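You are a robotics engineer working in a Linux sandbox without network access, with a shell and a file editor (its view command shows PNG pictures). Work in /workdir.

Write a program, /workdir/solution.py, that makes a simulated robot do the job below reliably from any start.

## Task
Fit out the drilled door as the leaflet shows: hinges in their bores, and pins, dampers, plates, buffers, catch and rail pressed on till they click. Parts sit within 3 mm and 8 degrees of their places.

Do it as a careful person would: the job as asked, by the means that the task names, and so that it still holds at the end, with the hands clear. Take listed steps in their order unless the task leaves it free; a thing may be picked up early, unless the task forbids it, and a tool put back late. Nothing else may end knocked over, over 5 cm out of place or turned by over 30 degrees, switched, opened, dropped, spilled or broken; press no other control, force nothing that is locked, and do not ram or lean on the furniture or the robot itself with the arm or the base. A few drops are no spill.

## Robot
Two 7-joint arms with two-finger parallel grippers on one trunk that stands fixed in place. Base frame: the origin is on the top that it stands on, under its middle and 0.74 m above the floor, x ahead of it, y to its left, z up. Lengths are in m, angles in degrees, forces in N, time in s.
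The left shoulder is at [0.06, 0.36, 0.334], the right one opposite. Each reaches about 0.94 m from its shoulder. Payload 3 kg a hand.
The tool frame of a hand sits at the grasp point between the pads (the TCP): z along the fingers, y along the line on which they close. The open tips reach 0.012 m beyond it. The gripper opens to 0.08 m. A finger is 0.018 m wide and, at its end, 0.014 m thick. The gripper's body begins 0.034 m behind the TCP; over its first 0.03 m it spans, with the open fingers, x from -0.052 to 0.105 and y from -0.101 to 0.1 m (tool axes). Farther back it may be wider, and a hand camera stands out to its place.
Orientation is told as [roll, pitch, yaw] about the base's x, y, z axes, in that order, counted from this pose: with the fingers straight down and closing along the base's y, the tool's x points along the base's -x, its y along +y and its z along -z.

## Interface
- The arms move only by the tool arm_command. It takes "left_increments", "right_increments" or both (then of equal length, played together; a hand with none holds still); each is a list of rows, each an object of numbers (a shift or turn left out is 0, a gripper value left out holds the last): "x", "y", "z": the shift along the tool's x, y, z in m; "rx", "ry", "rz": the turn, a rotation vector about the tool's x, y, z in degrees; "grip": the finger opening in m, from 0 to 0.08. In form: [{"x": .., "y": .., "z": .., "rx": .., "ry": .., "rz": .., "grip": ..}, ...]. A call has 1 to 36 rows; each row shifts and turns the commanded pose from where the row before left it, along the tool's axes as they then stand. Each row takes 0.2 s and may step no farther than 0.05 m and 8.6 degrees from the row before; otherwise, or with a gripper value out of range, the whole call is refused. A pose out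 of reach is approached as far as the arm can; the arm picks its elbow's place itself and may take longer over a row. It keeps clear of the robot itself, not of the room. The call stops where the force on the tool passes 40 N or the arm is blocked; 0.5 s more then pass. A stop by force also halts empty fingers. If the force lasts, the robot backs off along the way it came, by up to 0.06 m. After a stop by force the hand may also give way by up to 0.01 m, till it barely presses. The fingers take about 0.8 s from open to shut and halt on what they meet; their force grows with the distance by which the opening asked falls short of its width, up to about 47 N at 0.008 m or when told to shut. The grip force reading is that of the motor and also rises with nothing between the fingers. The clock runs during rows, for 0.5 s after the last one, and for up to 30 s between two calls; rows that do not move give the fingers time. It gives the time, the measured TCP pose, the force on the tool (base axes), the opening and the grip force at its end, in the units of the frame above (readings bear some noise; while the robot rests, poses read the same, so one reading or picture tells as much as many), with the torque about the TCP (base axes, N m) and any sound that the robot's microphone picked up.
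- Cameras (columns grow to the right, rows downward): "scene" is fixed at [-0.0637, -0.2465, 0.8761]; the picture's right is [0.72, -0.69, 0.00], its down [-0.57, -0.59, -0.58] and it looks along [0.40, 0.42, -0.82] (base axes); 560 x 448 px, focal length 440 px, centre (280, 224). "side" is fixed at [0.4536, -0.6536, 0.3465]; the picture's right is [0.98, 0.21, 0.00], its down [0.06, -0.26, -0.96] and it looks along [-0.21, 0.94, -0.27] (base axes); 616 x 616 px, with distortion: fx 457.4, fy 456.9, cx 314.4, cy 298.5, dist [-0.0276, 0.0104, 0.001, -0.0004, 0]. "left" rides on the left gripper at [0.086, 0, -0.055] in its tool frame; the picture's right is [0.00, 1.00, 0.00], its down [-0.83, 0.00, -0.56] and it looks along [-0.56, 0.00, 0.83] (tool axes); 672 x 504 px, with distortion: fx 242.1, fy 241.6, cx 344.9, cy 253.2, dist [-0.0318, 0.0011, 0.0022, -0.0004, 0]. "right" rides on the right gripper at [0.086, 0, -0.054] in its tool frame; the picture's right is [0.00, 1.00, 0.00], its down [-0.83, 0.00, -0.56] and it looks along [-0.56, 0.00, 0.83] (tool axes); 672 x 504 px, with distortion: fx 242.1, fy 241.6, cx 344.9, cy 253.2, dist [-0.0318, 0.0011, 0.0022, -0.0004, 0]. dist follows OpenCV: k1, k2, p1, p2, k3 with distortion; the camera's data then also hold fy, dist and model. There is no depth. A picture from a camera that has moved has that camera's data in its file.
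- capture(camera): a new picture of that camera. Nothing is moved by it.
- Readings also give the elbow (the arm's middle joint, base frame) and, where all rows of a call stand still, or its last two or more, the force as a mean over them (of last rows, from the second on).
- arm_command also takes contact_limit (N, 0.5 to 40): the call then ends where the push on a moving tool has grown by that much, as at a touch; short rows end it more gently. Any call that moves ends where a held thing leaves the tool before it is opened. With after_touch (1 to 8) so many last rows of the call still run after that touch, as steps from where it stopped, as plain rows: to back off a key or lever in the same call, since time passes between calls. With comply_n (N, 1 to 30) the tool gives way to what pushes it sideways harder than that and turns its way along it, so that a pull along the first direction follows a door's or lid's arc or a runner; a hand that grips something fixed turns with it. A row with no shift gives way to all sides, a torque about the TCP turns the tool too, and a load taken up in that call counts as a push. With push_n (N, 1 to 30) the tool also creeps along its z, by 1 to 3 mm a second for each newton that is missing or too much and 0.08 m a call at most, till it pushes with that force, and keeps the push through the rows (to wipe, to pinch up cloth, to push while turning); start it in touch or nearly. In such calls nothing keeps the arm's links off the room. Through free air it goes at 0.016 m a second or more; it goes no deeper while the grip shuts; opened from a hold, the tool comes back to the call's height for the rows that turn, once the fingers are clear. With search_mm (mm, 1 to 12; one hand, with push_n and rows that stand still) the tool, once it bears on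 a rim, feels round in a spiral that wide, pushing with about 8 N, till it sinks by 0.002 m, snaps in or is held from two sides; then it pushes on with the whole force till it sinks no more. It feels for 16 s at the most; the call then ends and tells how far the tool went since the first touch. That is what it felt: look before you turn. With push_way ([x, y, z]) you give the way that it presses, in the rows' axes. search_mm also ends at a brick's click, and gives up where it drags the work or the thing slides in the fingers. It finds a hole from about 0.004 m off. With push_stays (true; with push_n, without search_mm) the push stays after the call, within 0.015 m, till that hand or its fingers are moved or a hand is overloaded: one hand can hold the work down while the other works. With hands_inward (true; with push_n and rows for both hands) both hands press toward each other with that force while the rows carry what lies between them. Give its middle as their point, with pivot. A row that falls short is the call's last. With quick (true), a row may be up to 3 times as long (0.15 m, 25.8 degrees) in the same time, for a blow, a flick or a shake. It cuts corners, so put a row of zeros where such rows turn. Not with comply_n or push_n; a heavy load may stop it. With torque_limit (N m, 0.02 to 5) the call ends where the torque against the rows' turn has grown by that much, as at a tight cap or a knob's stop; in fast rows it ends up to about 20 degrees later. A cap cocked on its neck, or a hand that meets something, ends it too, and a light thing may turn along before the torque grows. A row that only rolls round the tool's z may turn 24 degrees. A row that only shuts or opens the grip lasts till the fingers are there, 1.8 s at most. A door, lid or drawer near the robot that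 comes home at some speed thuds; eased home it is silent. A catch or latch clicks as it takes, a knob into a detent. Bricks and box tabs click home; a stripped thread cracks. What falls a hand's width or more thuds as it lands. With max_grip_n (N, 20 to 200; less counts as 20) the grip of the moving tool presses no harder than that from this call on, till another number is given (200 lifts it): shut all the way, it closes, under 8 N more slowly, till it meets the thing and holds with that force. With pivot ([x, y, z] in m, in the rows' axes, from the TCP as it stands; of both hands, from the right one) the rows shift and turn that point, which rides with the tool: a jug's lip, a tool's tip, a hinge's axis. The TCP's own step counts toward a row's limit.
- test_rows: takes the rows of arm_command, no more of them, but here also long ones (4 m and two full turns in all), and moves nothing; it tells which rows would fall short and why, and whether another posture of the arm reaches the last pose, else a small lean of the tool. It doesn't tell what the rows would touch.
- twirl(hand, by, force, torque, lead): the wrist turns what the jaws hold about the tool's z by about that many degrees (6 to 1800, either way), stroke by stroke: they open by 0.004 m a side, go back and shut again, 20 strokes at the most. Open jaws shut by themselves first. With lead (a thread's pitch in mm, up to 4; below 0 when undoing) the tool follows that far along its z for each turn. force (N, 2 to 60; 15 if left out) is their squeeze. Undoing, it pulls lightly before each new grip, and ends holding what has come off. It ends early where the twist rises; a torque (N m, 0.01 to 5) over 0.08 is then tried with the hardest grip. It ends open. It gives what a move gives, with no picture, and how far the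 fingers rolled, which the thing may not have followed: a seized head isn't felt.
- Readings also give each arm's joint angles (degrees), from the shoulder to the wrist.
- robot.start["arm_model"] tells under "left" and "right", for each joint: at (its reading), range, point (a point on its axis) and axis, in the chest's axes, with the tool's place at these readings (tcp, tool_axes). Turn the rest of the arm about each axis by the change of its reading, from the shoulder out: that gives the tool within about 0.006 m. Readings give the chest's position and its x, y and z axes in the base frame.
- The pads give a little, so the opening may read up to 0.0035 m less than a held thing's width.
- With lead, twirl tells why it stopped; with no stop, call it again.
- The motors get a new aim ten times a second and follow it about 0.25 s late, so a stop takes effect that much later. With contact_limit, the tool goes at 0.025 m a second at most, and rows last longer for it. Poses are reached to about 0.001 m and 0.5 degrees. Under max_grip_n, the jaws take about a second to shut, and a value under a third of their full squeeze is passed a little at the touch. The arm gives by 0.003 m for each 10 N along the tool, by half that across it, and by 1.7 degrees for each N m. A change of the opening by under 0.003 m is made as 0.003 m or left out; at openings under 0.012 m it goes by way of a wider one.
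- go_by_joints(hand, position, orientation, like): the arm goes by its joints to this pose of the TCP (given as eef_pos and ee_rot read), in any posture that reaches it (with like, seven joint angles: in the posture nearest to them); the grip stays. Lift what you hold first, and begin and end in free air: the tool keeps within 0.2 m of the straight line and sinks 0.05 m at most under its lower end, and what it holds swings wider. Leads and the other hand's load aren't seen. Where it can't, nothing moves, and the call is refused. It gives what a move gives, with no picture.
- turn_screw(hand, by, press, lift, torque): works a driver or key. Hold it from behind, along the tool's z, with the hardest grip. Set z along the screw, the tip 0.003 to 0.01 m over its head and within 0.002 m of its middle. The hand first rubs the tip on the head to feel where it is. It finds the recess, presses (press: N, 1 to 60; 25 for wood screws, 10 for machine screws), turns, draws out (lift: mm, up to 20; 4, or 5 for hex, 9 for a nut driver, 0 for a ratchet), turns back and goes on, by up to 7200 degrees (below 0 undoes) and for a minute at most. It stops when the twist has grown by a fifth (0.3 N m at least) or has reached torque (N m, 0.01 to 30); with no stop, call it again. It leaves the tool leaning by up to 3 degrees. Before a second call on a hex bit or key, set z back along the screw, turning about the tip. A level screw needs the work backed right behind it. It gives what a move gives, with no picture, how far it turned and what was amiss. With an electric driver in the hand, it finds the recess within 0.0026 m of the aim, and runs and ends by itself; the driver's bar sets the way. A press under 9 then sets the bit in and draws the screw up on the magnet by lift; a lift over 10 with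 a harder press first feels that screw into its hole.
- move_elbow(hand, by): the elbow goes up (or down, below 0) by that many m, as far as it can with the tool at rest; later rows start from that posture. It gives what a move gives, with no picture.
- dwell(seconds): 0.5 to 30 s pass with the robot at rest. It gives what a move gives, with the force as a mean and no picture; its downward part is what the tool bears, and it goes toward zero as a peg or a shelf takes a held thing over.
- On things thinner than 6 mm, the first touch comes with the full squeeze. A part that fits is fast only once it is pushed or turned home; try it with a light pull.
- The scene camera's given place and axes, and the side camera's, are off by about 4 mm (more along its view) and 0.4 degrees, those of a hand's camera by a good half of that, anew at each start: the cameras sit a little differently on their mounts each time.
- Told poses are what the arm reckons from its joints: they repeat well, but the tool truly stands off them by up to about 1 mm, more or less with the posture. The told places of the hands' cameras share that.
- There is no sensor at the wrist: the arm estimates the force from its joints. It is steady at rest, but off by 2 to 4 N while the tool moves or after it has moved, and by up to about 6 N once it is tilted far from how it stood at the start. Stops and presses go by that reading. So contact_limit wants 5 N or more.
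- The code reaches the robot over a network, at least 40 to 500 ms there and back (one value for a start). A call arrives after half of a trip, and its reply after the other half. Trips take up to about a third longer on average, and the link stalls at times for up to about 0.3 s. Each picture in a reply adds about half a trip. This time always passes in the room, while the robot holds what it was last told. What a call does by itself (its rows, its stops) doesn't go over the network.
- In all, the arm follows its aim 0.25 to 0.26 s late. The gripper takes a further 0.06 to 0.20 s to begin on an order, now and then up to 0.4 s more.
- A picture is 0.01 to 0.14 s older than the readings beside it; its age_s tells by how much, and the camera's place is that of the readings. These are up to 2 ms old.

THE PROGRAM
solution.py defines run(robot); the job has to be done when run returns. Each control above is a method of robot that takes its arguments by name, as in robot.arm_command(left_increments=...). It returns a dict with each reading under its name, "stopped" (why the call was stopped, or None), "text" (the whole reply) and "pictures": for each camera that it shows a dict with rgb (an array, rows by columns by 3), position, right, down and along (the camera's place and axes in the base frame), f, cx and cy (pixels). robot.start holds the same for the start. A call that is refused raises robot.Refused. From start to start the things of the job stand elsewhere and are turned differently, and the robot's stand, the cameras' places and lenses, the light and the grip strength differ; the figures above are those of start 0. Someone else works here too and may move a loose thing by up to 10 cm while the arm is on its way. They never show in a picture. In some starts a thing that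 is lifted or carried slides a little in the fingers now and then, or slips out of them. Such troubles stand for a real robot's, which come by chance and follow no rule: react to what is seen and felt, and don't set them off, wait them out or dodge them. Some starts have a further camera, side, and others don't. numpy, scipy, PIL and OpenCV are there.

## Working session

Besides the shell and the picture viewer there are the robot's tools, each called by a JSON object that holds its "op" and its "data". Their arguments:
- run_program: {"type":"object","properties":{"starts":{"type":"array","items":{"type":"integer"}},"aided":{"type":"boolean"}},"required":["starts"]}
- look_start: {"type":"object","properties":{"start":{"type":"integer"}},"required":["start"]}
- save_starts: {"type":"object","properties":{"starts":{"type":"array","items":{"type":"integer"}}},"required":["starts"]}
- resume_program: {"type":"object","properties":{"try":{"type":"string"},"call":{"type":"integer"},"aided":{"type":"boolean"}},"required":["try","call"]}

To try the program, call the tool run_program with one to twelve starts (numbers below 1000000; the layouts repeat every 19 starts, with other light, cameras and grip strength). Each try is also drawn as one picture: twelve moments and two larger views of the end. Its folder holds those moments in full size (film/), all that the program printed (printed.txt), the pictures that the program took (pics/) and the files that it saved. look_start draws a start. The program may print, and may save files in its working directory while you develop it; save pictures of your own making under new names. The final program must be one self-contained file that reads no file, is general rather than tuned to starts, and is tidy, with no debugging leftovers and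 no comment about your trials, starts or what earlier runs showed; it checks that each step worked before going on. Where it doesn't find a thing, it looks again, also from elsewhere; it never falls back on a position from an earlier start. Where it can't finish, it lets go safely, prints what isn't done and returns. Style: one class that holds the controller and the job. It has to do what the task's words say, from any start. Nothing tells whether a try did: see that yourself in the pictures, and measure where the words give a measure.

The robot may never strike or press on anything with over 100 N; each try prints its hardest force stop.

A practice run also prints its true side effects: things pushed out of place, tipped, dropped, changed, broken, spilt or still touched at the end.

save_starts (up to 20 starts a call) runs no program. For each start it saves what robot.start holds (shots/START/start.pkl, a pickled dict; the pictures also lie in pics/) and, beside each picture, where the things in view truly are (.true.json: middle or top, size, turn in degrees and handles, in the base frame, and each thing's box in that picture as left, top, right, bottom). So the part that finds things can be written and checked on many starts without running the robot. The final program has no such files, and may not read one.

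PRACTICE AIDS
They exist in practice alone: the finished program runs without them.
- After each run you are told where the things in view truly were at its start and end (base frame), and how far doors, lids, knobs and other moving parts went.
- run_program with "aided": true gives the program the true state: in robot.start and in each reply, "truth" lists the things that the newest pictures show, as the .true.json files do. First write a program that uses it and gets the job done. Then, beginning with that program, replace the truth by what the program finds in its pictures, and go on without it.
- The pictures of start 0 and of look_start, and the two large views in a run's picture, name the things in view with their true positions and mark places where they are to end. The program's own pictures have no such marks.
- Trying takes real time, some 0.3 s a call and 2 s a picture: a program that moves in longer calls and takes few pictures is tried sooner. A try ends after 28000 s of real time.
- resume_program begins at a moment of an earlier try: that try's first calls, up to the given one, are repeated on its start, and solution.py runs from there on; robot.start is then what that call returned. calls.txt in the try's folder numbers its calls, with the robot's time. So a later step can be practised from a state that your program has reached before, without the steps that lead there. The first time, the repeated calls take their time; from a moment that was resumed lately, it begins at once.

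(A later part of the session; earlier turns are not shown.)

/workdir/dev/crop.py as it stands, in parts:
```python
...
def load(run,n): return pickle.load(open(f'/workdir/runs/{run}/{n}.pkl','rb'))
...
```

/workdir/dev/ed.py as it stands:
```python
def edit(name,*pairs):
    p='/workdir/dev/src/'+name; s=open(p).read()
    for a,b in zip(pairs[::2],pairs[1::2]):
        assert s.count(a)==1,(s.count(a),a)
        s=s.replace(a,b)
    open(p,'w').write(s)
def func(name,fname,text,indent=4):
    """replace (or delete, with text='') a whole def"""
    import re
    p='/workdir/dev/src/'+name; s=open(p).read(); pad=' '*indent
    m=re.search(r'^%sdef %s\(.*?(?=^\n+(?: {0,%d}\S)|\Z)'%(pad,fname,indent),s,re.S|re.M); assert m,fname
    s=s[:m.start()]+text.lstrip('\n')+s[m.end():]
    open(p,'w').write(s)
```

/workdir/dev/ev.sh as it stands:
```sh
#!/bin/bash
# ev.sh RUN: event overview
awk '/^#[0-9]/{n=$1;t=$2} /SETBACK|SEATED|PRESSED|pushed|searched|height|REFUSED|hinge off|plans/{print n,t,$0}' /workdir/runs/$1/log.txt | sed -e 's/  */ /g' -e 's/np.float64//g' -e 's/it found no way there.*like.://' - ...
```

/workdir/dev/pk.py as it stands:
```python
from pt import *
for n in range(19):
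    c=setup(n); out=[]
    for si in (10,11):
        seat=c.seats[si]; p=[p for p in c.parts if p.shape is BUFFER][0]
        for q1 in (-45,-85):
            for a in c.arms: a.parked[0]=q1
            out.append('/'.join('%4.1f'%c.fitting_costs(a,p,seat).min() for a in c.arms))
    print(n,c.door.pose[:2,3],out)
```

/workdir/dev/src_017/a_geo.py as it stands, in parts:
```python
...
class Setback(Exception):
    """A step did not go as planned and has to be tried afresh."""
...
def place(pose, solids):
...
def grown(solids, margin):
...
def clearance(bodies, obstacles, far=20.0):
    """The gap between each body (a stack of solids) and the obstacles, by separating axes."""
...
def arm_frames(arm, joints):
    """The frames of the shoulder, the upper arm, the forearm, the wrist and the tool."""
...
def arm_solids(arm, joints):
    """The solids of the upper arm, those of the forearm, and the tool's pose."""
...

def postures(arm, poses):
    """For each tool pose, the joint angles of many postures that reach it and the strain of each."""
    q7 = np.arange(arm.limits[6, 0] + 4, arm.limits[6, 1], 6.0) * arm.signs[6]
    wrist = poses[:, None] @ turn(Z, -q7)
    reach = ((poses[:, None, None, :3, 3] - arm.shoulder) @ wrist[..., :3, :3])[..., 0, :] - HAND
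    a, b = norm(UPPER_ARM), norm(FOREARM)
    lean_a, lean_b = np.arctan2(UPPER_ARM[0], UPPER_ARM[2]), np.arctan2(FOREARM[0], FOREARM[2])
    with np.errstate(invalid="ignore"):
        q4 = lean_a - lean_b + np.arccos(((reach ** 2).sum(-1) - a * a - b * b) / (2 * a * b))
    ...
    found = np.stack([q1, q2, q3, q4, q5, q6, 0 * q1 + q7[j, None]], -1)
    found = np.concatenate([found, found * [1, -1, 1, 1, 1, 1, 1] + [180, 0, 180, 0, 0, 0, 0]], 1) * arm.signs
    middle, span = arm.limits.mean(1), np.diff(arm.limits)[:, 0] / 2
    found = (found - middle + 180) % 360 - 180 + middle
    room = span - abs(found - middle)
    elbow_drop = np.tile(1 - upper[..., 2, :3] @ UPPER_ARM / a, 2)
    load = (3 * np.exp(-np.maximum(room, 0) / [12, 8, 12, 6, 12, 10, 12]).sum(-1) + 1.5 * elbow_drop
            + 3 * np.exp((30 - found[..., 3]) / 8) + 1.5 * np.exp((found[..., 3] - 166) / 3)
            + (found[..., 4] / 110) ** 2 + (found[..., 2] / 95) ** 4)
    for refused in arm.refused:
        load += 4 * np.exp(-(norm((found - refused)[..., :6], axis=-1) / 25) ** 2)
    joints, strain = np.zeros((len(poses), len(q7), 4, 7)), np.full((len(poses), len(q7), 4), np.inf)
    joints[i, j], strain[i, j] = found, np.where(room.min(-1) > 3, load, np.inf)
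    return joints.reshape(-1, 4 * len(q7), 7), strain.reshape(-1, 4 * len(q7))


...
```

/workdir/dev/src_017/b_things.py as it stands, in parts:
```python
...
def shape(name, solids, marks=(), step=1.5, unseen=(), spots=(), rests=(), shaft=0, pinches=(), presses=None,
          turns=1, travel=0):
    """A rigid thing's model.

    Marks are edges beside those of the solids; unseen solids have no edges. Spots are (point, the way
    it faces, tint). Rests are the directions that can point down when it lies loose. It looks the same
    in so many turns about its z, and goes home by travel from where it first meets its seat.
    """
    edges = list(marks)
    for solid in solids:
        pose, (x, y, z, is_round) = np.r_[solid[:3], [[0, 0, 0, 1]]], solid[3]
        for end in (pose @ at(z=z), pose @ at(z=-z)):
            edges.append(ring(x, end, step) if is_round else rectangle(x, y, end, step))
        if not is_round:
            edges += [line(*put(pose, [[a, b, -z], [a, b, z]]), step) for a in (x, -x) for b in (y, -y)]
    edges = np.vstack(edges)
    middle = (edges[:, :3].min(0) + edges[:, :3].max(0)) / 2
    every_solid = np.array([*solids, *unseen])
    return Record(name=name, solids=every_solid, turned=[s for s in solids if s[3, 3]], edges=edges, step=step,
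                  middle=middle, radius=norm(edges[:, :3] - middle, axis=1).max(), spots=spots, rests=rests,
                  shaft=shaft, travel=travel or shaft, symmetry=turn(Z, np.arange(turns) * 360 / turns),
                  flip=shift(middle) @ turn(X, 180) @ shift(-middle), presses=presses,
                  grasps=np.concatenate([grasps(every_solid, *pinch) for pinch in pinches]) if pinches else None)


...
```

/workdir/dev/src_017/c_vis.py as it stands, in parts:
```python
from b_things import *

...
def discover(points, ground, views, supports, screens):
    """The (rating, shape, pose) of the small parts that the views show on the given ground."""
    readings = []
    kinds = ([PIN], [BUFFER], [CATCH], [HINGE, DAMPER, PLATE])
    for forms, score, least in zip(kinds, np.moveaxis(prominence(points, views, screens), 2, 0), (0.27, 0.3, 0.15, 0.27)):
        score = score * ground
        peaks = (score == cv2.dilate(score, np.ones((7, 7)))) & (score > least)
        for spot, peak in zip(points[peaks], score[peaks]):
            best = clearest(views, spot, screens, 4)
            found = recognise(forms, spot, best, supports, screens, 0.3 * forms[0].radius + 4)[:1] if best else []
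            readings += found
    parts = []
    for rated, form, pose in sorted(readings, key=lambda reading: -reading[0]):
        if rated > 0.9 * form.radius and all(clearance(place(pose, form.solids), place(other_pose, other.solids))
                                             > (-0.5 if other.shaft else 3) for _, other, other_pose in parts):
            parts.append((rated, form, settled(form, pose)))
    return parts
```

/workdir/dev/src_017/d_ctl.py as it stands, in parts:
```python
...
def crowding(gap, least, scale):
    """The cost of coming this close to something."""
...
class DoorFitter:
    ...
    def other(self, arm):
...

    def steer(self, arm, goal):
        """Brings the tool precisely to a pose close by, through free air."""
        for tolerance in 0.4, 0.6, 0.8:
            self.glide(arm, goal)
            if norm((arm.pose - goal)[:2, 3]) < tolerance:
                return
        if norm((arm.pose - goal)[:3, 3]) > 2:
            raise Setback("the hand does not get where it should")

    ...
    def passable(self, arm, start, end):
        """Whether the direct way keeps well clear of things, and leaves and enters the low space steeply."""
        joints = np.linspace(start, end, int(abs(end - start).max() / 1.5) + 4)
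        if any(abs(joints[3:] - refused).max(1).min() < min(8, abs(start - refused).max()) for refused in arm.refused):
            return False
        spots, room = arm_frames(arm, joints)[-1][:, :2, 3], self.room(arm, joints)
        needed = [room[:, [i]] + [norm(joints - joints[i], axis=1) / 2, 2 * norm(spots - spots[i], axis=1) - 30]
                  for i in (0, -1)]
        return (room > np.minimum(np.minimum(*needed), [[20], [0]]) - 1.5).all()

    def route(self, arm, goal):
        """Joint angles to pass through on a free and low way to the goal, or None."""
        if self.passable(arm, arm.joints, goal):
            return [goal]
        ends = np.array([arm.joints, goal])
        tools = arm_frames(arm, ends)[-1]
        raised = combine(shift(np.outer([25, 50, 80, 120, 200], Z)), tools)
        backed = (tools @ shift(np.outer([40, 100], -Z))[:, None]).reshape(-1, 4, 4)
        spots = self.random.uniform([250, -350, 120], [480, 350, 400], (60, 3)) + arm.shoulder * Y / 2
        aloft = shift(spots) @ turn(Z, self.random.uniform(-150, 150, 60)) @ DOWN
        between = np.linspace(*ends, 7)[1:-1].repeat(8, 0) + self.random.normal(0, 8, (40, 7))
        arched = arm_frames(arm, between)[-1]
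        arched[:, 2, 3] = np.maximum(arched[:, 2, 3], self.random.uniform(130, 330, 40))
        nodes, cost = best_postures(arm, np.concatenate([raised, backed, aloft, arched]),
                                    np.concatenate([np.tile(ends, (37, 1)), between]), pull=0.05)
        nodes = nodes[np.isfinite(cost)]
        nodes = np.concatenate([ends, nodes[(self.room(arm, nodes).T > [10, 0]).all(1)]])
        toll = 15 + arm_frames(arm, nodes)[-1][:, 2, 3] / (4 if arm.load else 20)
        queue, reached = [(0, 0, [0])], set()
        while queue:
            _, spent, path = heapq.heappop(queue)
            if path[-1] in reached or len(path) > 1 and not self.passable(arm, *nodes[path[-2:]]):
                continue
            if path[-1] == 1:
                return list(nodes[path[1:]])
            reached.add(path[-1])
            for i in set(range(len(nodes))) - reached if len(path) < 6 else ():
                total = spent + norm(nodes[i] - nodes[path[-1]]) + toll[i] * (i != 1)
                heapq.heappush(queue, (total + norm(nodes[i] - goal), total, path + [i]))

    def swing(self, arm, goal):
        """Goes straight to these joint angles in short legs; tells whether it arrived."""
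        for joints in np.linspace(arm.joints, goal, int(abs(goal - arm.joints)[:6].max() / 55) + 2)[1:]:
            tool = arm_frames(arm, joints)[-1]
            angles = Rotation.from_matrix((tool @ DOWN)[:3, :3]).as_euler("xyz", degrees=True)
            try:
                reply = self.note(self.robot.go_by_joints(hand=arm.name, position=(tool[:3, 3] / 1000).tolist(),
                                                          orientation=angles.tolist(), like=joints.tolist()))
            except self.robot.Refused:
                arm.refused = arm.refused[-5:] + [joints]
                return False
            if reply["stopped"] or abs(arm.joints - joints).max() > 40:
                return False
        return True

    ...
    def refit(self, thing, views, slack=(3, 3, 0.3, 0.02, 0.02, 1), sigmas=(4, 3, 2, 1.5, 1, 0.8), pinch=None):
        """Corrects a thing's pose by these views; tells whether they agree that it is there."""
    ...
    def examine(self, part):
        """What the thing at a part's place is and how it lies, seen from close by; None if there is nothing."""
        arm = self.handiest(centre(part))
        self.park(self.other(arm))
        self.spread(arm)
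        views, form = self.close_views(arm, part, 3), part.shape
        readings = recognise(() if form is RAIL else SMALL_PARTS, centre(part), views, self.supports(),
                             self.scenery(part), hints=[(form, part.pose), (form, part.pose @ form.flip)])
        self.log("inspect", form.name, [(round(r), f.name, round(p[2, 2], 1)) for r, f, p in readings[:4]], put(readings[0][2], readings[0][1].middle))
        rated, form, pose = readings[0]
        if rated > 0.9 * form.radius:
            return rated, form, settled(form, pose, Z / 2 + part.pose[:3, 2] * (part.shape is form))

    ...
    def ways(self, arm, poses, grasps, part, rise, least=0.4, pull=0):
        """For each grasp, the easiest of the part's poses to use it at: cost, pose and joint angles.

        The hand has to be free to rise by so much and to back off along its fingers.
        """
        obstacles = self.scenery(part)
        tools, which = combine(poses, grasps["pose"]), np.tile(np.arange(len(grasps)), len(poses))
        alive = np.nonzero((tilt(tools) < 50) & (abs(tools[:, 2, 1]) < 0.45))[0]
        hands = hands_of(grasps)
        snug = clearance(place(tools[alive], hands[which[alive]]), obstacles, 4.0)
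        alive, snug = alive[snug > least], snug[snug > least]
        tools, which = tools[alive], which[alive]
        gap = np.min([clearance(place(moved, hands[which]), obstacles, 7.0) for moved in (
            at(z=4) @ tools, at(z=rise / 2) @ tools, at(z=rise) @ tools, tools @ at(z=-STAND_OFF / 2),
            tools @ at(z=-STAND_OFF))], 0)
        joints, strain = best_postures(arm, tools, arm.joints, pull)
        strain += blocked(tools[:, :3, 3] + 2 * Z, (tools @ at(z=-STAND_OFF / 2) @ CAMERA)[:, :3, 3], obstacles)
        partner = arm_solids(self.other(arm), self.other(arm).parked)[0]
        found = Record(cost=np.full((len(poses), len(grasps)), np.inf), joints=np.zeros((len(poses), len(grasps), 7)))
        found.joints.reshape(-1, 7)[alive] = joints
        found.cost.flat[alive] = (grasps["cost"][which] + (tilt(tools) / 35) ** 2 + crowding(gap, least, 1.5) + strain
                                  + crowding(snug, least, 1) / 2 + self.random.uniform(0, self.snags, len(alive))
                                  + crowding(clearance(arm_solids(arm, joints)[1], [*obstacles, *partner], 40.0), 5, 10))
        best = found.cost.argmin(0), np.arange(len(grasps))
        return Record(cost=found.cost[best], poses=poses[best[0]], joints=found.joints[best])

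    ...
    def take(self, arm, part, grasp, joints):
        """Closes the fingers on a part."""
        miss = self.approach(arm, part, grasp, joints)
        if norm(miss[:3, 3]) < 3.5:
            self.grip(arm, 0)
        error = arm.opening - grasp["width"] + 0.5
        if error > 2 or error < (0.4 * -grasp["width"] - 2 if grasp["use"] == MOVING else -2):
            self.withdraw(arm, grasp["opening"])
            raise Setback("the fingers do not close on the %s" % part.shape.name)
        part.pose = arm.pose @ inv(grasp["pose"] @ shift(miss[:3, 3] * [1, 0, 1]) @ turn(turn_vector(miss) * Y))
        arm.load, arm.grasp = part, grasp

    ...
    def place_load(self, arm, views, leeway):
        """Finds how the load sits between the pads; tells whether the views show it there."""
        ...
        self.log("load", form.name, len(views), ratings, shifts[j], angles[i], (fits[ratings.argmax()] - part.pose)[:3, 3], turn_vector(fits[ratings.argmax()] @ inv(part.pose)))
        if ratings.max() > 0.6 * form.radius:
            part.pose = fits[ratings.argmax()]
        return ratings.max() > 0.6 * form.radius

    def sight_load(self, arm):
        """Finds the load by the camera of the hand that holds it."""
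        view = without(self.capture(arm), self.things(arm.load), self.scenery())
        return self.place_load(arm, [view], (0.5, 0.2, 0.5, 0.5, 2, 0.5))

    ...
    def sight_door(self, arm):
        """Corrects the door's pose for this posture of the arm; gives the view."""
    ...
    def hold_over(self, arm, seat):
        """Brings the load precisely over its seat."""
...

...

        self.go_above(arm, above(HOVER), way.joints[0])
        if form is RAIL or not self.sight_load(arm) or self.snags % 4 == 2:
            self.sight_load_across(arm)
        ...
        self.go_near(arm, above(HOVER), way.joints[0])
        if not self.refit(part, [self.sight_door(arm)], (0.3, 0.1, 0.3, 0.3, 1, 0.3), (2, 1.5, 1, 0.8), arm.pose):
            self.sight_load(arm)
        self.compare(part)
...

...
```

```bash
cd /workdir/dev; sed -i "s#p='/workdir/dev/src/'+name;#p='/workdir/dev/src/'+name.replace('.py','')+'.py';#" ed.py; python3 - <<'E'
from ed import *
edit('a_geo',
'''def postures(arm, poses):''','''def slackness(joints):
    """How far the wrist is from the posture in which it loses a freedom; the arm refuses to pass through there."""
    return np.hypot((abs(joints[..., 4]) - 90) / 2.5, joints[..., 5] + 9)


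def postures(arm, poses):''',
'''+ (found[..., 4] / 110) ** 2 + (found[..., 2] / 95) ** 4)''',
'''+ (found[..., 4] / 105) ** 2 + (found[..., 2] / 95) ** 4 + 3 * np.exp(-(slackness(found) / 14) ** 2))''')
edit('b_things',
'''    return Record(name=name, solids=every_solid, turned=[s for s in solids if s[3, 3]], edges=edges, step=step,
                  middle=middle, radius=norm(edges[:, :3] - middle, axis=1).max(), spots=spots, rests=rests,
''','''    radius = norm(edges[:, :3] - middle, axis=1).max()
    return Record(name=name, solids=every_solid, turned=[s for s in solids if s[3, 3]], edges=edges, step=step,
                  middle=middle, radius=radius, evidence=0.9 * min(radius, 45), spots=spots, rests=rests,
''')
edit('c_vis','if rated > 0.9 * form.radius and','if rated > form.evidence and')
edit('d_ctl',
'''        if rated > 0.9 * form.radius:''','''        if rated > form.evidence:''',
'''        if ratings.max() > 0.6 * form.radius:
            part.pose = fits[ratings.argmax()]
        return ratings.max() > 0.6 * form.radius
''','''        seen = ratings.max() > form.evidence * 2 / 3
        if seen:
            part.pose = fits[ratings.argmax()]
        return seen
''',
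'''        """Finds the load by the camera of the hand that holds it."""
''','''        """Finds the load by the camera of the hand that holds it, from which the rail's bar hides its posts."""
        if arm.load.shape is RAIL:
            return False
''',
'if form is RAIL or not self.sight_load(arm) or self.snags % 4 == 2:','if not self.sight_load(arm) or self.snags % 4 == 2:',
'''        if not self.refit(part, [self.sight_door(arm)], (0.3, 0.1, 0.3, 0.3, 1, 0.3), (2, 1.5, 1, 0.8), arm.pose):
''','''        view = self.sight_door(arm)
        if form is not RAIL and not self.refit(part, [view], (0.3, 0.1, 0.3, 0.3, 1, 0.3), (2, 1.5, 1, 0.8), arm.pose):
''',
'''grasp["use"] == MOVING else -2):''','''grasp["use"] == MOVING else -3):''',
'''            raise Setback("the hand does not get where it should")''',
'''            self.shun(arm, arm.joints)
            raise Setback("the hand does not get where it should")''',
'''                arm.refused = arm.refused[-5:] + [joints]
''','''                self.shun(arm, joints)
''',
'''    def steer(self, arm, goal):''','''    def shun(self, arm, joints):
        """Notes a posture that the arm will not take."""
        arm.refused = arm.refused[-5:] + [joints]

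    def steer(self, arm, goal):''',
'''        spots, room = arm_frames(arm, joints)[-1][:, :2, 3], self.room(arm, joints)
''','''        if arm.balks < 2 and slackness(joints).min() < min(slackness(start) - 2, slackness(end) - 2, 17):
            return False
        spots, room = arm_frames(arm, joints)[-1][:, :2, 3], self.room(arm, joints)
''',
'''        nodes = nodes[np.isfinite(cost)]
''','''        nodes = nodes[np.isfinite(cost) & (slackness(nodes) > 17)]
        bent = np.concatenate([nodes[:10], np.linspace(*ends, 9)])
        bent = bent[(bent[:, 5] < 20) & (abs(bent[:, 4]) > 60)]
        bent[:, 5] = 20
        nodes = np.concatenate([nodes, bent])
''',
'''        partner = arm_solids(self.other(arm), self.other(arm).parked)[0]
''','''        partner = grown(arm_solids(self.other(arm), self.other(arm).parked)[0], 9)
        limbs = np.concatenate([arm_solids(arm, joints)[1], place(tools, PALM[-1:])], 1)
''',
'''crowding(clearance(arm_solids(arm, joints)[1], [*obstacles, *partner], 40.0), 5, 10))''','''crowding(clearance(limbs, [*obstacles, *partner], 40.0), 5, 10))''')
E
python3 rt2.py; python3 pk.py | awk '!s[$3$4]++'
```

```text
left [262.2 424.9 119.7] 0.0s
    [ -72    3   40  144  147  -17 -175] [340.9 619.2 160.5]
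    [-18 -44  20 160  39  75 -19] [348.4 270.5 302.5]
    [ -1  -5  10 159   5  40   5] [388.2 305.8 124.4]
left [388.2 305.8 124.4] 0.2s
    [-68 -76  59 169  62  74 -61] [345.6 449.  250.4]
    [-81  13  61 147 156 -29 -97] [313.  486.7 127.1]
    [ -33    6   38  158  148  -30 -159] [262.2 424.9 119.7]
right [ 250.2 -276.1  102.7] 0.0s
    [  22    3  -17  158 -156  -30  -79] [ 250.2 -276.1  127.7]
    [ 63 -61 -58 168 -56  90 -19] [ 294.7 -368.3  199.7]
    [ 20   0   0 150   0  40   0] [ 433.  -224.2  139.5]
right [345.9  -0.6 126.5] 0.1s
    [ 114   33  -71  129 -130  -28  -55] [345.9  -0.6 151.5]
    [ 115   29  -71  126 -143   20  -43] [507.3  60.1 248.3]
    [ 86  12 -34 131 -69  27 -19] [438.3  82.4 211.6]
    [ 30  10   0 130   0  45  30] [ 507.  -102.   175.8]
left [322.6 377.9 124.7] 0.0s
    [ -92    6  106  155  147  -30 -103] [322.6 377.9 149.7]
    [-46   1  52 153 127  20 -88] [480.8 319.1 137.5]
    [-45 -30   0 141   0  69   0] [335.7 635.5 381.2]
0 [290. 195.] [' 5.9/ inf', ' 5.9/ inf', ' 1.9/ 1.2', ' 1.9/ 1.2']
2 [290.  -5.] [' 3.0/ 1.3', ' 3.0/ 1.3', ' 1.3/ 3.3', ' 1.3/ 3.3']
3 [ 290. -105.] [' 2.0/ 1.2', ' 2.0/ 1.2', ' 2.7/ 4.6', ' 2.2/ 4.6']
4 [290.  45.] [' 3.7/ 1.7', ' 3.7/ 1.6', ' 1.2/ 2.6', ' 1.2/ 2.6']
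6 [290.  95.] [' 4.3/ 2.4', ' 4.3/ 2.2', ' 1.2/ 2.1', ' 1.2/ 2.1']
```

```bash
cd /workdir/dev; python3 - <<'E'
from ed import *
edit('d_ctl',
'''        limbs = np.concatenate([arm_solids(arm, joints)[1], place(tools, PALM[-1:])], 1)
''','''        limbs = np.concatenate([arm_solids(arm, joints)[1], place(tools, PALM[-1:])], 1)
        strain += crowding(np.minimum(clearance(limbs, [*obstacles, *partner], 40.0),
                                      clearance(place(at(z=50), limbs), partner, 40.0)), 5, 10)
''',
''' + self.random.uniform(0, self.snags, len(alive))
                                  + crowding(clearance(limbs, [*obstacles, *partner], 40.0), 5, 10))''',''' + self.random.uniform(0, self.snags, len(alive)))''')
E
python3 pk.py | awk '!s[$3$4]++'; (python3 pt.py 15 2 > /tmp/a.txt & python3 pt.py 16 14 > /tmp/b.txt; wait); cut -c1-75 /tmp/a.txt /tmp/b.txt
```

```text
0 [290. 195.] [' 5.9/ inf', ' 5.9/ inf', ' 1.9/ 1.2', ' 1.9/ 1.2']
2 [290.  -5.] [' 3.0/ 1.3', ' 3.0/ 1.3', ' 1.3/ 3.3', ' 1.3/ 3.3']
3 [ 290. -105.] [' 2.0/ 1.2', ' 2.0/ 1.2', ' 3.3/ 4.6', ' 2.5/ 4.6']
4 [290.  45.] [' 3.7/ 1.7', ' 3.7/ 1.6', ' 1.2/ 2.6', ' 1.2/ 2.6']
6 [290.  95.] [' 4.3/ 3.1', ' 4.3/ 2.3', ' 1.2/ 2.1', ' 1.2/ 2.1']
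== 15
hinge   [385. 535.  35.] t  0  left F 1.7 tilt 15 w16.0         0s  lF2 lM1
hinge   [325. 345.  44.] t  0  left F 3.2 tilt 30 w16.0         0s  lF3 lM1
pin     [ 224. -172.   15.] t 90  left P 15.2 tilt 0 w7.2          1s  lM23
pin     [ 292. -174.   15.] t 90  left M 21.7 tilt 9 w23.0         1s  lM22
pin     [ 287. -145.   24.] t  0  left F 4.9 tilt 0 w12.0          0s  lF5 
pin     [ 343. -190.   15.] t 90  right M 20.3 tilt 30 w12.0       2s  lM22
damper  [149. 449.  18.] t 31  left F 10.8 tilt 42 w21.5        0s  lF11 lM
damper  [505. 361.  11.] t  0  left F 5.0 tilt 15 w30.5         0s  lF5 lM1
plate   [222. 383.  21.] t  0  left F 7.9 tilt 15 w21.5         0s  lF8 lM2
plate   [245. 476.  21.] t  0  left F 5.4 tilt 0 w20.5          0s  lF5 lM2
buffer  [ 508. -152.    7.] t 90  right M 21.8 tilt 23 w15.5       1s  lM22
buffer  [425. -42.  16.] t 90  right M 20.8 tilt 8 w18.4        2s  lM21 rM
catch   [ 261. -278.   20.] t  0  right F 5.8 tilt 0 w18.0         0s  lF7 
rail    [ 310. -220.   39.] t  0  left F 2.4 tilt 15 w12.0         0s  lF2 
== 2
hinge   [484. 429.  35.] t  0  left F 1.5 tilt 0 w16.0          0s  lF2 lM1
hinge   [358. 231.  44.] t  0  right F 1.8 tilt 0 w16.0         0s  lF2 lM1
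pin     [ 315. -280.   15.] t 90  left P 16.2 tilt 0 w7.2          2s  lM21
pin     [ 331. -215.   15.] t 90  left P 11.7 tilt 0 w7.2          2s  lM19
pin     [ 206. -287.   15.] t 90  left M 26.8 tilt 27 w22.1        1s  lM27
pin     [ 275. -292.   15.] t 90  left M 23.6 tilt 15 w18.8        1s  lM24
damper  [346. 449.  11.] t  0  left F 4.0 tilt 15 w21.5         0s  lF4 lM1
damper  [359. 365.  20.] t  0  left F 3.8 tilt 15 w21.5         0s  lF4 lM1
plate   [242. 279.  21.] t  0  left F 5.7 tilt 0 w21.5          0s  lF6 lM2
plate   [460. 281.  21.] t  0  left F 2.5 tilt 0 w21.5          0s  lF2 lM1
buffer  [438. -47.  16.] t 90  right M 20.4 tilt 1 w19.8        2s  lM20 rM
buffer  [ 421. -286.   16.] t 90  right P 10.1 tilt 0 w4.5         2s  lM20
catch   [ 332. -397.   11.] t  0  right F 5.7 tilt 0 w18.0         0s  lF9 
rail    [ 310. -320.   39.] t  0  right F 4.0 tilt 30 w12.0        0s  lF4 
== 16
hinge   [528. 485.  16.] t 92  left P 8.1 tilt 2 w16.0          0s  lM18 lP
hinge   [325. 345.  44.] t  0  left F 3.2 tilt 30 w16.0         0s  lF3 lM1
pin     [ 195. -145.   24.] t  0  left F 5.4 tilt 0 w12.0          1s  lF5 
pin     [ 332. -118.   15.] t 90  right M 21.6 tilt 5 w22.7        1s  lM22
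pin     [ 287. -145.   24.] t  0  left F 4.9 tilt 0 w12.0          0s  lF5 
pin     [ 196. -184.   15.] t 90  left M 21.2 tilt 2 w22.2         1s  lM21
damper  [402. 337.  20.] t  0  left F 3.0 tilt 15 w21.5         0s  lF3 lM1
damper  [203. 464.  20.] t  0  left F 6.2 tilt 15 w21.5         0s  lF6 lM2
plate   [236. 340.  21.] t  0  left F 6.3 tilt 15 w21.5         0s  lF6 lM2
plate   [264. 449.  21.] t  0  left F 5.2 tilt 30 w21.5         0s  lF5 lM2
buffer  [ 210. -311.    7.] t 90  right M 25.3 tilt 44 w16.3       1s  rM25
buffer  [ 338. -280.   16.] t 90  right P 12.0 tilt 21 w4.5        1s  lM22
catch   [ 127. -249.   11.] t  0  left M 24.1 tilt 29 w19.2        2s  rM25
rail    [ 310. -220.   39.] t  0  left F 2.4 tilt 15 w12.0         0s  lF2 
== 14
hinge   [298. 512.  16.] t 92  left P 10.4 tilt 17 w16.0        0s  lM20 lP
hinge   [340. 350.  44.] t  0  left F 3.1 tilt 30 w16.0         0s  lF3 lM1
pin     [ 273. -174.   15.] t 90  left D 23.4 tilt 12 w0.0         2s  lD23
pin     [ 302. -174.   15.] t 90  left D 23.0 tilt 7 w0.0          2s  lD23
pin     [ 240. -184.   15.] t 90  left M 21.0 tilt 7 w13.9         1s  lM21
pin     [ 330. -170.   15.] t 90  right P 12.2 tilt 15 w7.2        2s  lM20
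damper  [287. 423.  20.] t  0  left F 6.0 tilt 0 w21.5          0s  lF6 lM2
damper  [274. 487.  16.] t 20  left F 4.9 tilt 34 w21.5         0s  lF5 lM2
plate   [236. 340.  21.] t  0  left F 6.3 tilt 15 w21.5         0s  lF6 lM2
plate   [461. 378.  21.] t  0  left F 2.4 tilt 0 w20.5          0s  lF2 lM1
buffer  [ 443. -118.   16.] t 90  right M 21.9 tilt 5 w16.7        2s  lM22
buffer  [ 343. -262.   16.] t 90  left M 21.6 tilt 4 w20.1         1s  lM22
catch   [ 200. -281.   20.] t  0  left F 7.2 tilt 30 w18.0         0s  lF7 
rail    [ 310. -220.   39.] t  0  left F 2.4 tilt 15 w12.0         0s  lF2 
```

{"op": "run_program", "data": {"starts": [2,14,15,17], "aided": true}}

```text
start 2: the program ran to its end; ended at 1392 s after 874 calls; force stops 0; side effects: none; picture: runs/018_start2/film.png
truly, at the start (base frame, m): cup hinge middle [0.484, 0.429, 0.035], turned 140.0 degrees; cup hinge middle [0.358, 0.231, 0.044], turned 98.0 degrees; hinge damper middle [0.346, 0.449, 0.011], turned 136.0 degrees; cross plate middle [0.242, 0.279, 0.021], turned 21.0 degrees; hinge damper middle [0.359, 0.365, 0.02], turned -141.0 degrees; cross plate middle [0.46, 0.281, 0.021], turned 61.0 degrees; locking pin middle [0.315, -0.28, 0.015], turned -91.0 degrees; locking pin middle [0.331, -0.215, 0.015], turned -92.0 degrees; locking pin middle [0.206, -0.287, 0.015], turned 167.0 degrees; locking pin middle [0.275, -0.292, 0.015], turned -118.0 degrees; door buffer middle [0.438, -0.047, 0.016], turned -105.0 degrees; door buffer middle [0.421, -0.286, 0.016], turned 166.0 degrees; catch button middle [0.332, -0.397, 0.011], turned 89.0 degrees; glove rail middle [0.31, -0.32, 0.04], turned 0.0 degrees; door leaflet middle [0.571, -0.014, 0.133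], turned -90.0 degrees
truly, at the end (base frame, m): cup hinge middle [0.38, -0.11, 0.05], turned -90.0 degrees; cup hinge middle [0.38, 0.1, 0.05], turned -90.0 degrees; hinge damper middle [0.382, -0.11, 0.048], turned -90.0 degrees; cross plate middle [0.391, 0.1, 0.071], turned -90.0 degrees; hinge damper middle [0.382, 0.1, 0.048], turned -90.0 degrees; cross plate middle [0.39, -0.11, 0.071], turned -90.0 degrees; locking pin middle [0.373, -0.086, 0.028], turned -110.0 degrees; locking pin middle [0.373, -0.134, 0.028], turned 83.0 degrees; locking pin middle [0.373, 0.124, 0.028], turned -112.0 degrees; locking pin middle [0.373, 0.076, 0.028], turned 61.0 degrees; door buffer middle [0.201, 0.15, 0.028], turned -132.0 degrees; door buffer middle [0.201, -0.16, 0.028], turned -16.0 degrees; catch button middle [0.203, -0.005, 0.026], turned -15.0 degrees; glove rail middle [0.266, -0.005, 0.042], turned -90.0 degrees; chopstick middle [0.176, -0.77, 0.002], turned -90.0 degrees; chopstick middle [0.16, -0.77, 0.002], turned -90.0 degrees
The door is fitted out.

start 14: the program ran to its end; ended at 1739 s after 1065 calls; force stops 1, the hardest at 40 N; side effects: none; picture: runs/018_start14/film.png
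truly, at the start (base frame, m): cup hinge middle [0.298, 0.512, 0.016], turned 60.0 degrees; cup hinge middle [0.34, 0.35, 0.044], turned -116.0 degrees; hinge damper middle [0.287, 0.423, 0.02], turned 66.0 degrees; cross plate middle [0.236, 0.34, 0.021], turned -90.0 degrees; hinge damper middle [0.274, 0.487, 0.016], turned -157.0 degrees; cross plate middle [0.461, 0.378, 0.021], turned -87.0 degrees; locking pin middle [0.273, -0.174, 0.015], turned -9.0 degrees; locking pin middle [0.302, -0.174, 0.015], turned 150.0 degrees; locking pin middle [0.24, -0.184, 0.015], turned 126.0 degrees; locking pin middle [0.33, -0.17, 0.015], turned 93.0 degrees; door buffer middle [0.443, -0.118, 0.016], turned -154.0 degrees; door buffer middle [0.343, -0.262, 0.016], turned -171.0 degrees; catch button middle [0.2, -0.281, 0.02], turned 34.0 degrees; glove rail middle [0.31, -0.22, 0.04], turned 0.0 degrees; door leaflet middle [0.573, 0.072, 0.133], turned -88.0 degrees; green kit board middle [0.31, 0.095, 0.013], turned -90.0 degrees
truly, at the end (base frame, m): cup hinge middle [0.379, -0.01, 0.05], turned -90.0 degrees; cup hinge middle [0.381, 0.199, 0.05], turned -91.0 degrees; hinge damper middle [0.383, 0.199, 0.048], turned -91.0 degrees; cross plate middle [0.393, 0.199, 0.071], turned -90.0 degrees; hinge damper middle [0.381, -0.01, 0.048], turned -90.0 degrees; cross plate middle [0.39, -0.01, 0.071], turned -90.0 degrees; locking pin middle [0.372, 0.014, 0.028], turned 68.0 degrees; locking pin middle [0.372, 0.176, 0.029], turned 73.0 degrees; locking pin middle [0.373, 0.224, 0.029], turned -87.0 degrees; locking pin middle [0.372, -0.034, 0.028], turned 60.0 degrees; door buffer middle [0.201, 0.25, 0.028], turned 102.0 degrees; door buffer middle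 [0.2, -0.06, 0.028], turned -128.0 degrees; catch button middle [0.203, 0.095, 0.026], turned -87.0 degrees; glove rail middle [0.266, 0.095, 0.042], turned -90.0 degrees; chopstick middle [0.176, -0.67, 0.002], turned -90.0 degrees; chopstick middle [0.16, -0.67, 0.002], turned -90.0 degrees
The door is fitted out.

start 15: the program ran to its end; ended at 1519 s after 925 calls; force stops 0; side effects: none; picture: runs/018_start15/film.png
truly, at the start (base frame, m): cup hinge middle [0.385, 0.535, 0.035], turned -35.0 degrees; cup hinge middle [0.325, 0.345, 0.044], turned -90.0 degrees; hinge damper middle [0.149, 0.449, 0.018], turned -48.0 degrees; cross plate middle [0.222, 0.383, 0.021], turned 121.0 degrees; hinge damper middle [0.505, 0.361, 0.011], turned 107.0 degrees; cross plate middle [0.245, 0.476, 0.021], turned -137.0 degrees; locking pin middle [0.224, -0.172, 0.015], turned 127.0 degrees; locking pin middle [0.292, -0.174, 0.015], turned 170.0 degrees; locking pin middle [0.287, -0.145, 0.024], turned -90.0 degrees; locking pin middle [0.343, -0.19, 0.015], turned 101.0 degrees; door buffer middle [0.508, -0.152, 0.007], turned 42.0 degrees; door buffer middle [0.425, -0.042, 0.016], turned 124.0 degrees; catch button middle [0.261, -0.278, 0.02], turned -55.0 degrees; glove rail middle [0.31, -0.22, 0.04], turned 0.0 degrees; door leaflet middle [0.583, 0.097, 0.133], turned -90.0 degrees; green kit board middle [0.31, 0.095, 0.013], turned -90.0 degrees
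truly, at the end (base frame, m): cup hinge middle [0.379, -0.011, 0.05], turned -90.0 degrees; cup hinge middle [0.379, 0.199, 0.05], turned -89.0 degrees; hinge damper middle [0.381, -0.011, 0.048], turned -89.0 degrees; cross plate middle [0.389, -0.011, 0.071], turned -90.0 degrees; hinge damper middle [0.381, 0.199, 0.048], turned -89.0 degrees; cross plate middle [0.39, 0.199, 0.071], turned -90.0 degrees; locking pin middle [0.372, -0.035, 0.028], turned 86.0 degrees; locking pin middle [0.372, 0.013, 0.028], turned -70.0 degrees; locking pin middle [0.372, 0.175, 0.028], turned 1.0 degrees; locking pin middle [0.372, 0.223, 0.028], turned -45.0 degrees; door buffer middle [0.201, -0.061, 0.028], turned 139.0 degrees; door buffer middle [0.2, 0.249, 0.028], turned 124.0 degrees; catch button middle [0.202, 0.094, 0.026], turned -116.0 degrees; glove rail middle [0.265, 0.094, 0.042], turned -90.0 degrees; chopstick middle [0.176, -0.67, 0.002], turned -90.0 degrees; chopstick middle [0.16, -0.67, 0.002], turned -90.0 degrees
The door is fitted out.

start 17: the program ran to its end; ended at 1876 s after 1038 calls; force stops 0; side effects: none; picture: runs/018_start17/film.png
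truly, at the start (base frame, m): cup hinge middle [0.52, 0.372, 0.035], turned -180.0 degrees; cup hinge middle [0.347, 0.378, 0.044], turned 91.0 degrees; hinge damper middle [0.298, 0.519, 0.011], turned -164.0 degrees; cross plate middle [0.236, 0.34, 0.021], turned -90.0 degrees; hinge damper middle [0.219, 0.501, 0.011], turned -151.0 degrees; cross plate middle [0.147, 0.486, 0.01], turned 32.0 degrees; locking pin middle [0.345, -0.109, 0.015], turned 117.0 degrees; locking pin middle [0.206, -0.178, 0.015], turned 38.0 degrees; locking pin middle [0.242, -0.18, 0.015], turned 105.0 degrees; locking pin middle [0.131, -0.189, 0.006], turned 32.0 degrees; door buffer middle [0.346, -0.314, 0.007], turned 165.0 degrees; door buffer middle [0.297, -0.318, 0.007], turned 31.0 degrees; catch button middle [0.231, -0.291, 0.011], turned -132.0 degrees; glove rail middle [0.31, -0.22, 0.04], turned 0.0 degrees; door leaflet middle [0.565, 0.095, 0.133], turned -90.0 degrees; green kit board middle [0.31, 0.095, 0.013], turned -90.0 degrees
truly, at the end (base frame, m): cup hinge middle [0.379, -0.011, 0.05], turned -90.0 degrees; cup hinge middle [0.379, 0.199, 0.05], turned -89.0 degrees; hinge damper middle [0.381, 0.199, 0.048], turned -88.0 degrees; cross plate middle [0.39, 0.199, 0.071], turned -89.0 degrees; hinge damper middle [0.382, -0.011, 0.048], turned -91.0 degrees; cross plate middle [0.391, -0.011, 0.071], turned -90.0 degrees; locking pin middle [0.372, 0.175, 0.028], turned 36.0 degrees; locking pin middle [0.372, -0.035, 0.029], turned 83.0 degrees; locking pin middle [0.372, 0.013, 0.029], turned -80.0 degrees; locking pin middle [0.371, 0.223, 0.028], turned 76.0 degrees; door buffer middle [0.2, 0.249, 0.028], turned 106.0 degrees; door buffer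 middle [0.2, -0.061, 0.028], turned -54.0 degrees; catch button middle [0.202, 0.094, 0.026], turned 79.0 degrees; glove rail middle [0.265, 0.094, 0.042], turned -90.0 degrees; chopstick middle [0.176, -0.67, 0.002], turned -90.0 degrees; chopstick middle [0.16, -0.67, 0.002], turned -90.0 degrees
The door is fitted out.
```

```bash
cd /workdir/dev; for s in 2 14 15 17; do echo "== $s"; W=130 ./ev.sh 018_start$s | grep "SETBACK\|REFUSED\|False\|hinge off" | sed 's/.*;#/#/'; grep -h "stops so far" ../runs/018_start$s/log.txt | head -1 | cut -c1-250; done
```

```text
== 2
#227 t388 #- go_by_joints REFUSED [94.895, -47.221, -85.595, 165.925, -63.683, 52.645, -55.0]}
#229 t392 #- go_by_joints REFUSED [130.833, 87.19, -113.033, 168.412, 66.169, 64.724, -13.0]}
#230 t394 #- go_by_joints REFUSED [108.031, -63.251, -85.396, 165.952, -73.434, 77.805, 17.0]}
#550 t899 #- go_by_joints REFUSED [25.67, -88.106, -72.844, 169.646, -72.781, 91.173, -43.0]}
#562 t919 #- go_by_joints REFUSED [26.609, -54.611, -76.728, 168.031, -69.087, 58.149, -49.0]}
#771 t1249 #- go_by_joints REFUSED [98.089, -7.509, -50.479, 133.033, -7.351, 51.992, -91.0]}
#785 t1272 SEATED catch False
#795 t1285 PRESSED catch -0.78 1 False
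#819 t1321 SETBACK no place to look from
#835 t1345 SETBACK the rail does not go in
#848 t1365 #- go_by_joints REFUSED [106.417, -45.902, -74.779, 165.13, 146.453, -8.664, -37.0]}
#848 t1365 #- go_by_joints REFUSED [99.016, -57.218, -55.19, 167.249, 156.581, -29.955, -37.0]}
== 14
#120 t224 SETBACK the hinge has been moved
#131 t236 SETBACK the hinge is not where it was
#160 t286 #- go_by_joints REFUSED [1.325, 16.62, 49.976, 139.554, -21.415, -5.428, -169.0]}
#160 t286 SETBACK no free way for the left arm
#624 t1070 #- go_by_joints REFUSED [31.104, -54.765, -64.526, 170.156, -70.59, 55.693, -37.0]}
#649 t1107 SETBACK the damper does not go in
#666 t1127 SETBACK the damper does not go in
#694 t1169 SEATED damper False
#705 t1186 PRESSED damper 0.2 1 False
#750 t1256 #- go_by_joints REFUSED [118.503, 63.42, -92.004, 162.975, 71.979, 71.983, -1.0]}
#776 t1296 #- go_by_joints REFUSED [74.439, -73.223, -69.403, 170.945, -68.376, 58.026, -127.0]}
#550 t945 w1429 L [0 0 0] x1 [28.6]  -> [321.   94.6  43.4] [8.  3.7 5.6] F [ 1.2  0.3 -1.3] gap 23.0 q [50, 14, -4, 154, -3, 20, 55] stops so far: 1, the hardest at 40 N | stopped in row 1 (left hand): the force on the tool passed its limit at 40 N 
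== 15
#295 t516 SETBACK the pin has slid in the fingers
#467 t788 #- go_by_joints REFUSED [48.232, 45.733, -81.845, 155.008, 9.63, 101.354, 65.0]}
#467 t788 #- go_by_joints REFUSED [49.512, 40.318, -96.922, 161.366, 21.728, 91.202, 77.0]}
#560 t942 #- go_by_joints REFUSED [-67.521, -91.396, 47.776, 169.849, 48.411, 98.186, 89.0]}
#570 t958 #- go_by_joints REFUSED [-38.225, -24.086, 28.717, 160.642, 121.462, 12.218, -47.333]}
#570 t958 #- go_by_joints REFUSED [0.632, -1.047, -0.281, 158.061, 96.928, -1.988, -67.25]}
#570 t958 SETBACK no free way for the left arm
#571 t959 #- go_by_joints REFUSED [-7.783, -10.552, -3.062, 159.948, 106.508, -3.287, -94.133]}
#628 t1052 SEATED plate False
#637 t1065 PRESSED plate 0.76 1 False
#695 t1165 SETBACK the buffer has slid in the fingers
#819 t1360 SEATED buffer False
#829 t1373 PRESSED buffer 0.35 1 False
#856 t1418 #- go_by_joints REFUSED [-44.827, -19.513, 92.41, 162.029, 112.073, 12.896, -15.85]}
== 17
#211 t406 #- go_by_joints REFUSED [125.664, 40.031, -107.701, 152.137, 63.851, 61.265, 65.0]}
#211 t406 #- go_by_joints REFUSED [107.882, 22.714, -88.616, 156.167, 59.276, 63.99, 39.6]}
#211 t406 #- go_by_joints REFUSED [105.769, 51.837, -115.105, 146.356, 59.863, 81.62, 59.0]}
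#211 t406 SETBACK no free way for the left arm
#228 t436 SEATED pin False
#238 t449 PRESSED pin 0.44 1 False
#333 t621 SEATED pin False
#342 t634 PRESSED pin -0.1 1 False
#409 t763 SETBACK no free way for the left arm
#488 t901 SETBACK the pin has been moved
#589 t1076 SETBACK the damper has slid in the fingers
#589 t1076 SETBACK the hands cannot meet
#589 t1076 SETBACK the hands cannot meet
#589 t1076 SETBACK the hands cannot meet
#675 t1232 SEATED plate False
#684 t1246 PRESSED plate -0.22 1 False
#809 t1489 #- go_by_joints REFUSED [-94.665, 34.409, 94.254, 162.639, -65.046, 48.685, -7.0]}
#971 t1770 #- go_by_joints REFUSED [68.05, -83.637, -66.889, 168.573, -76.219, 65.475, -121.0]}
#1010 t1836 SETBACK no place to look from
#1011 t1837 SETBACK no place to look from
```

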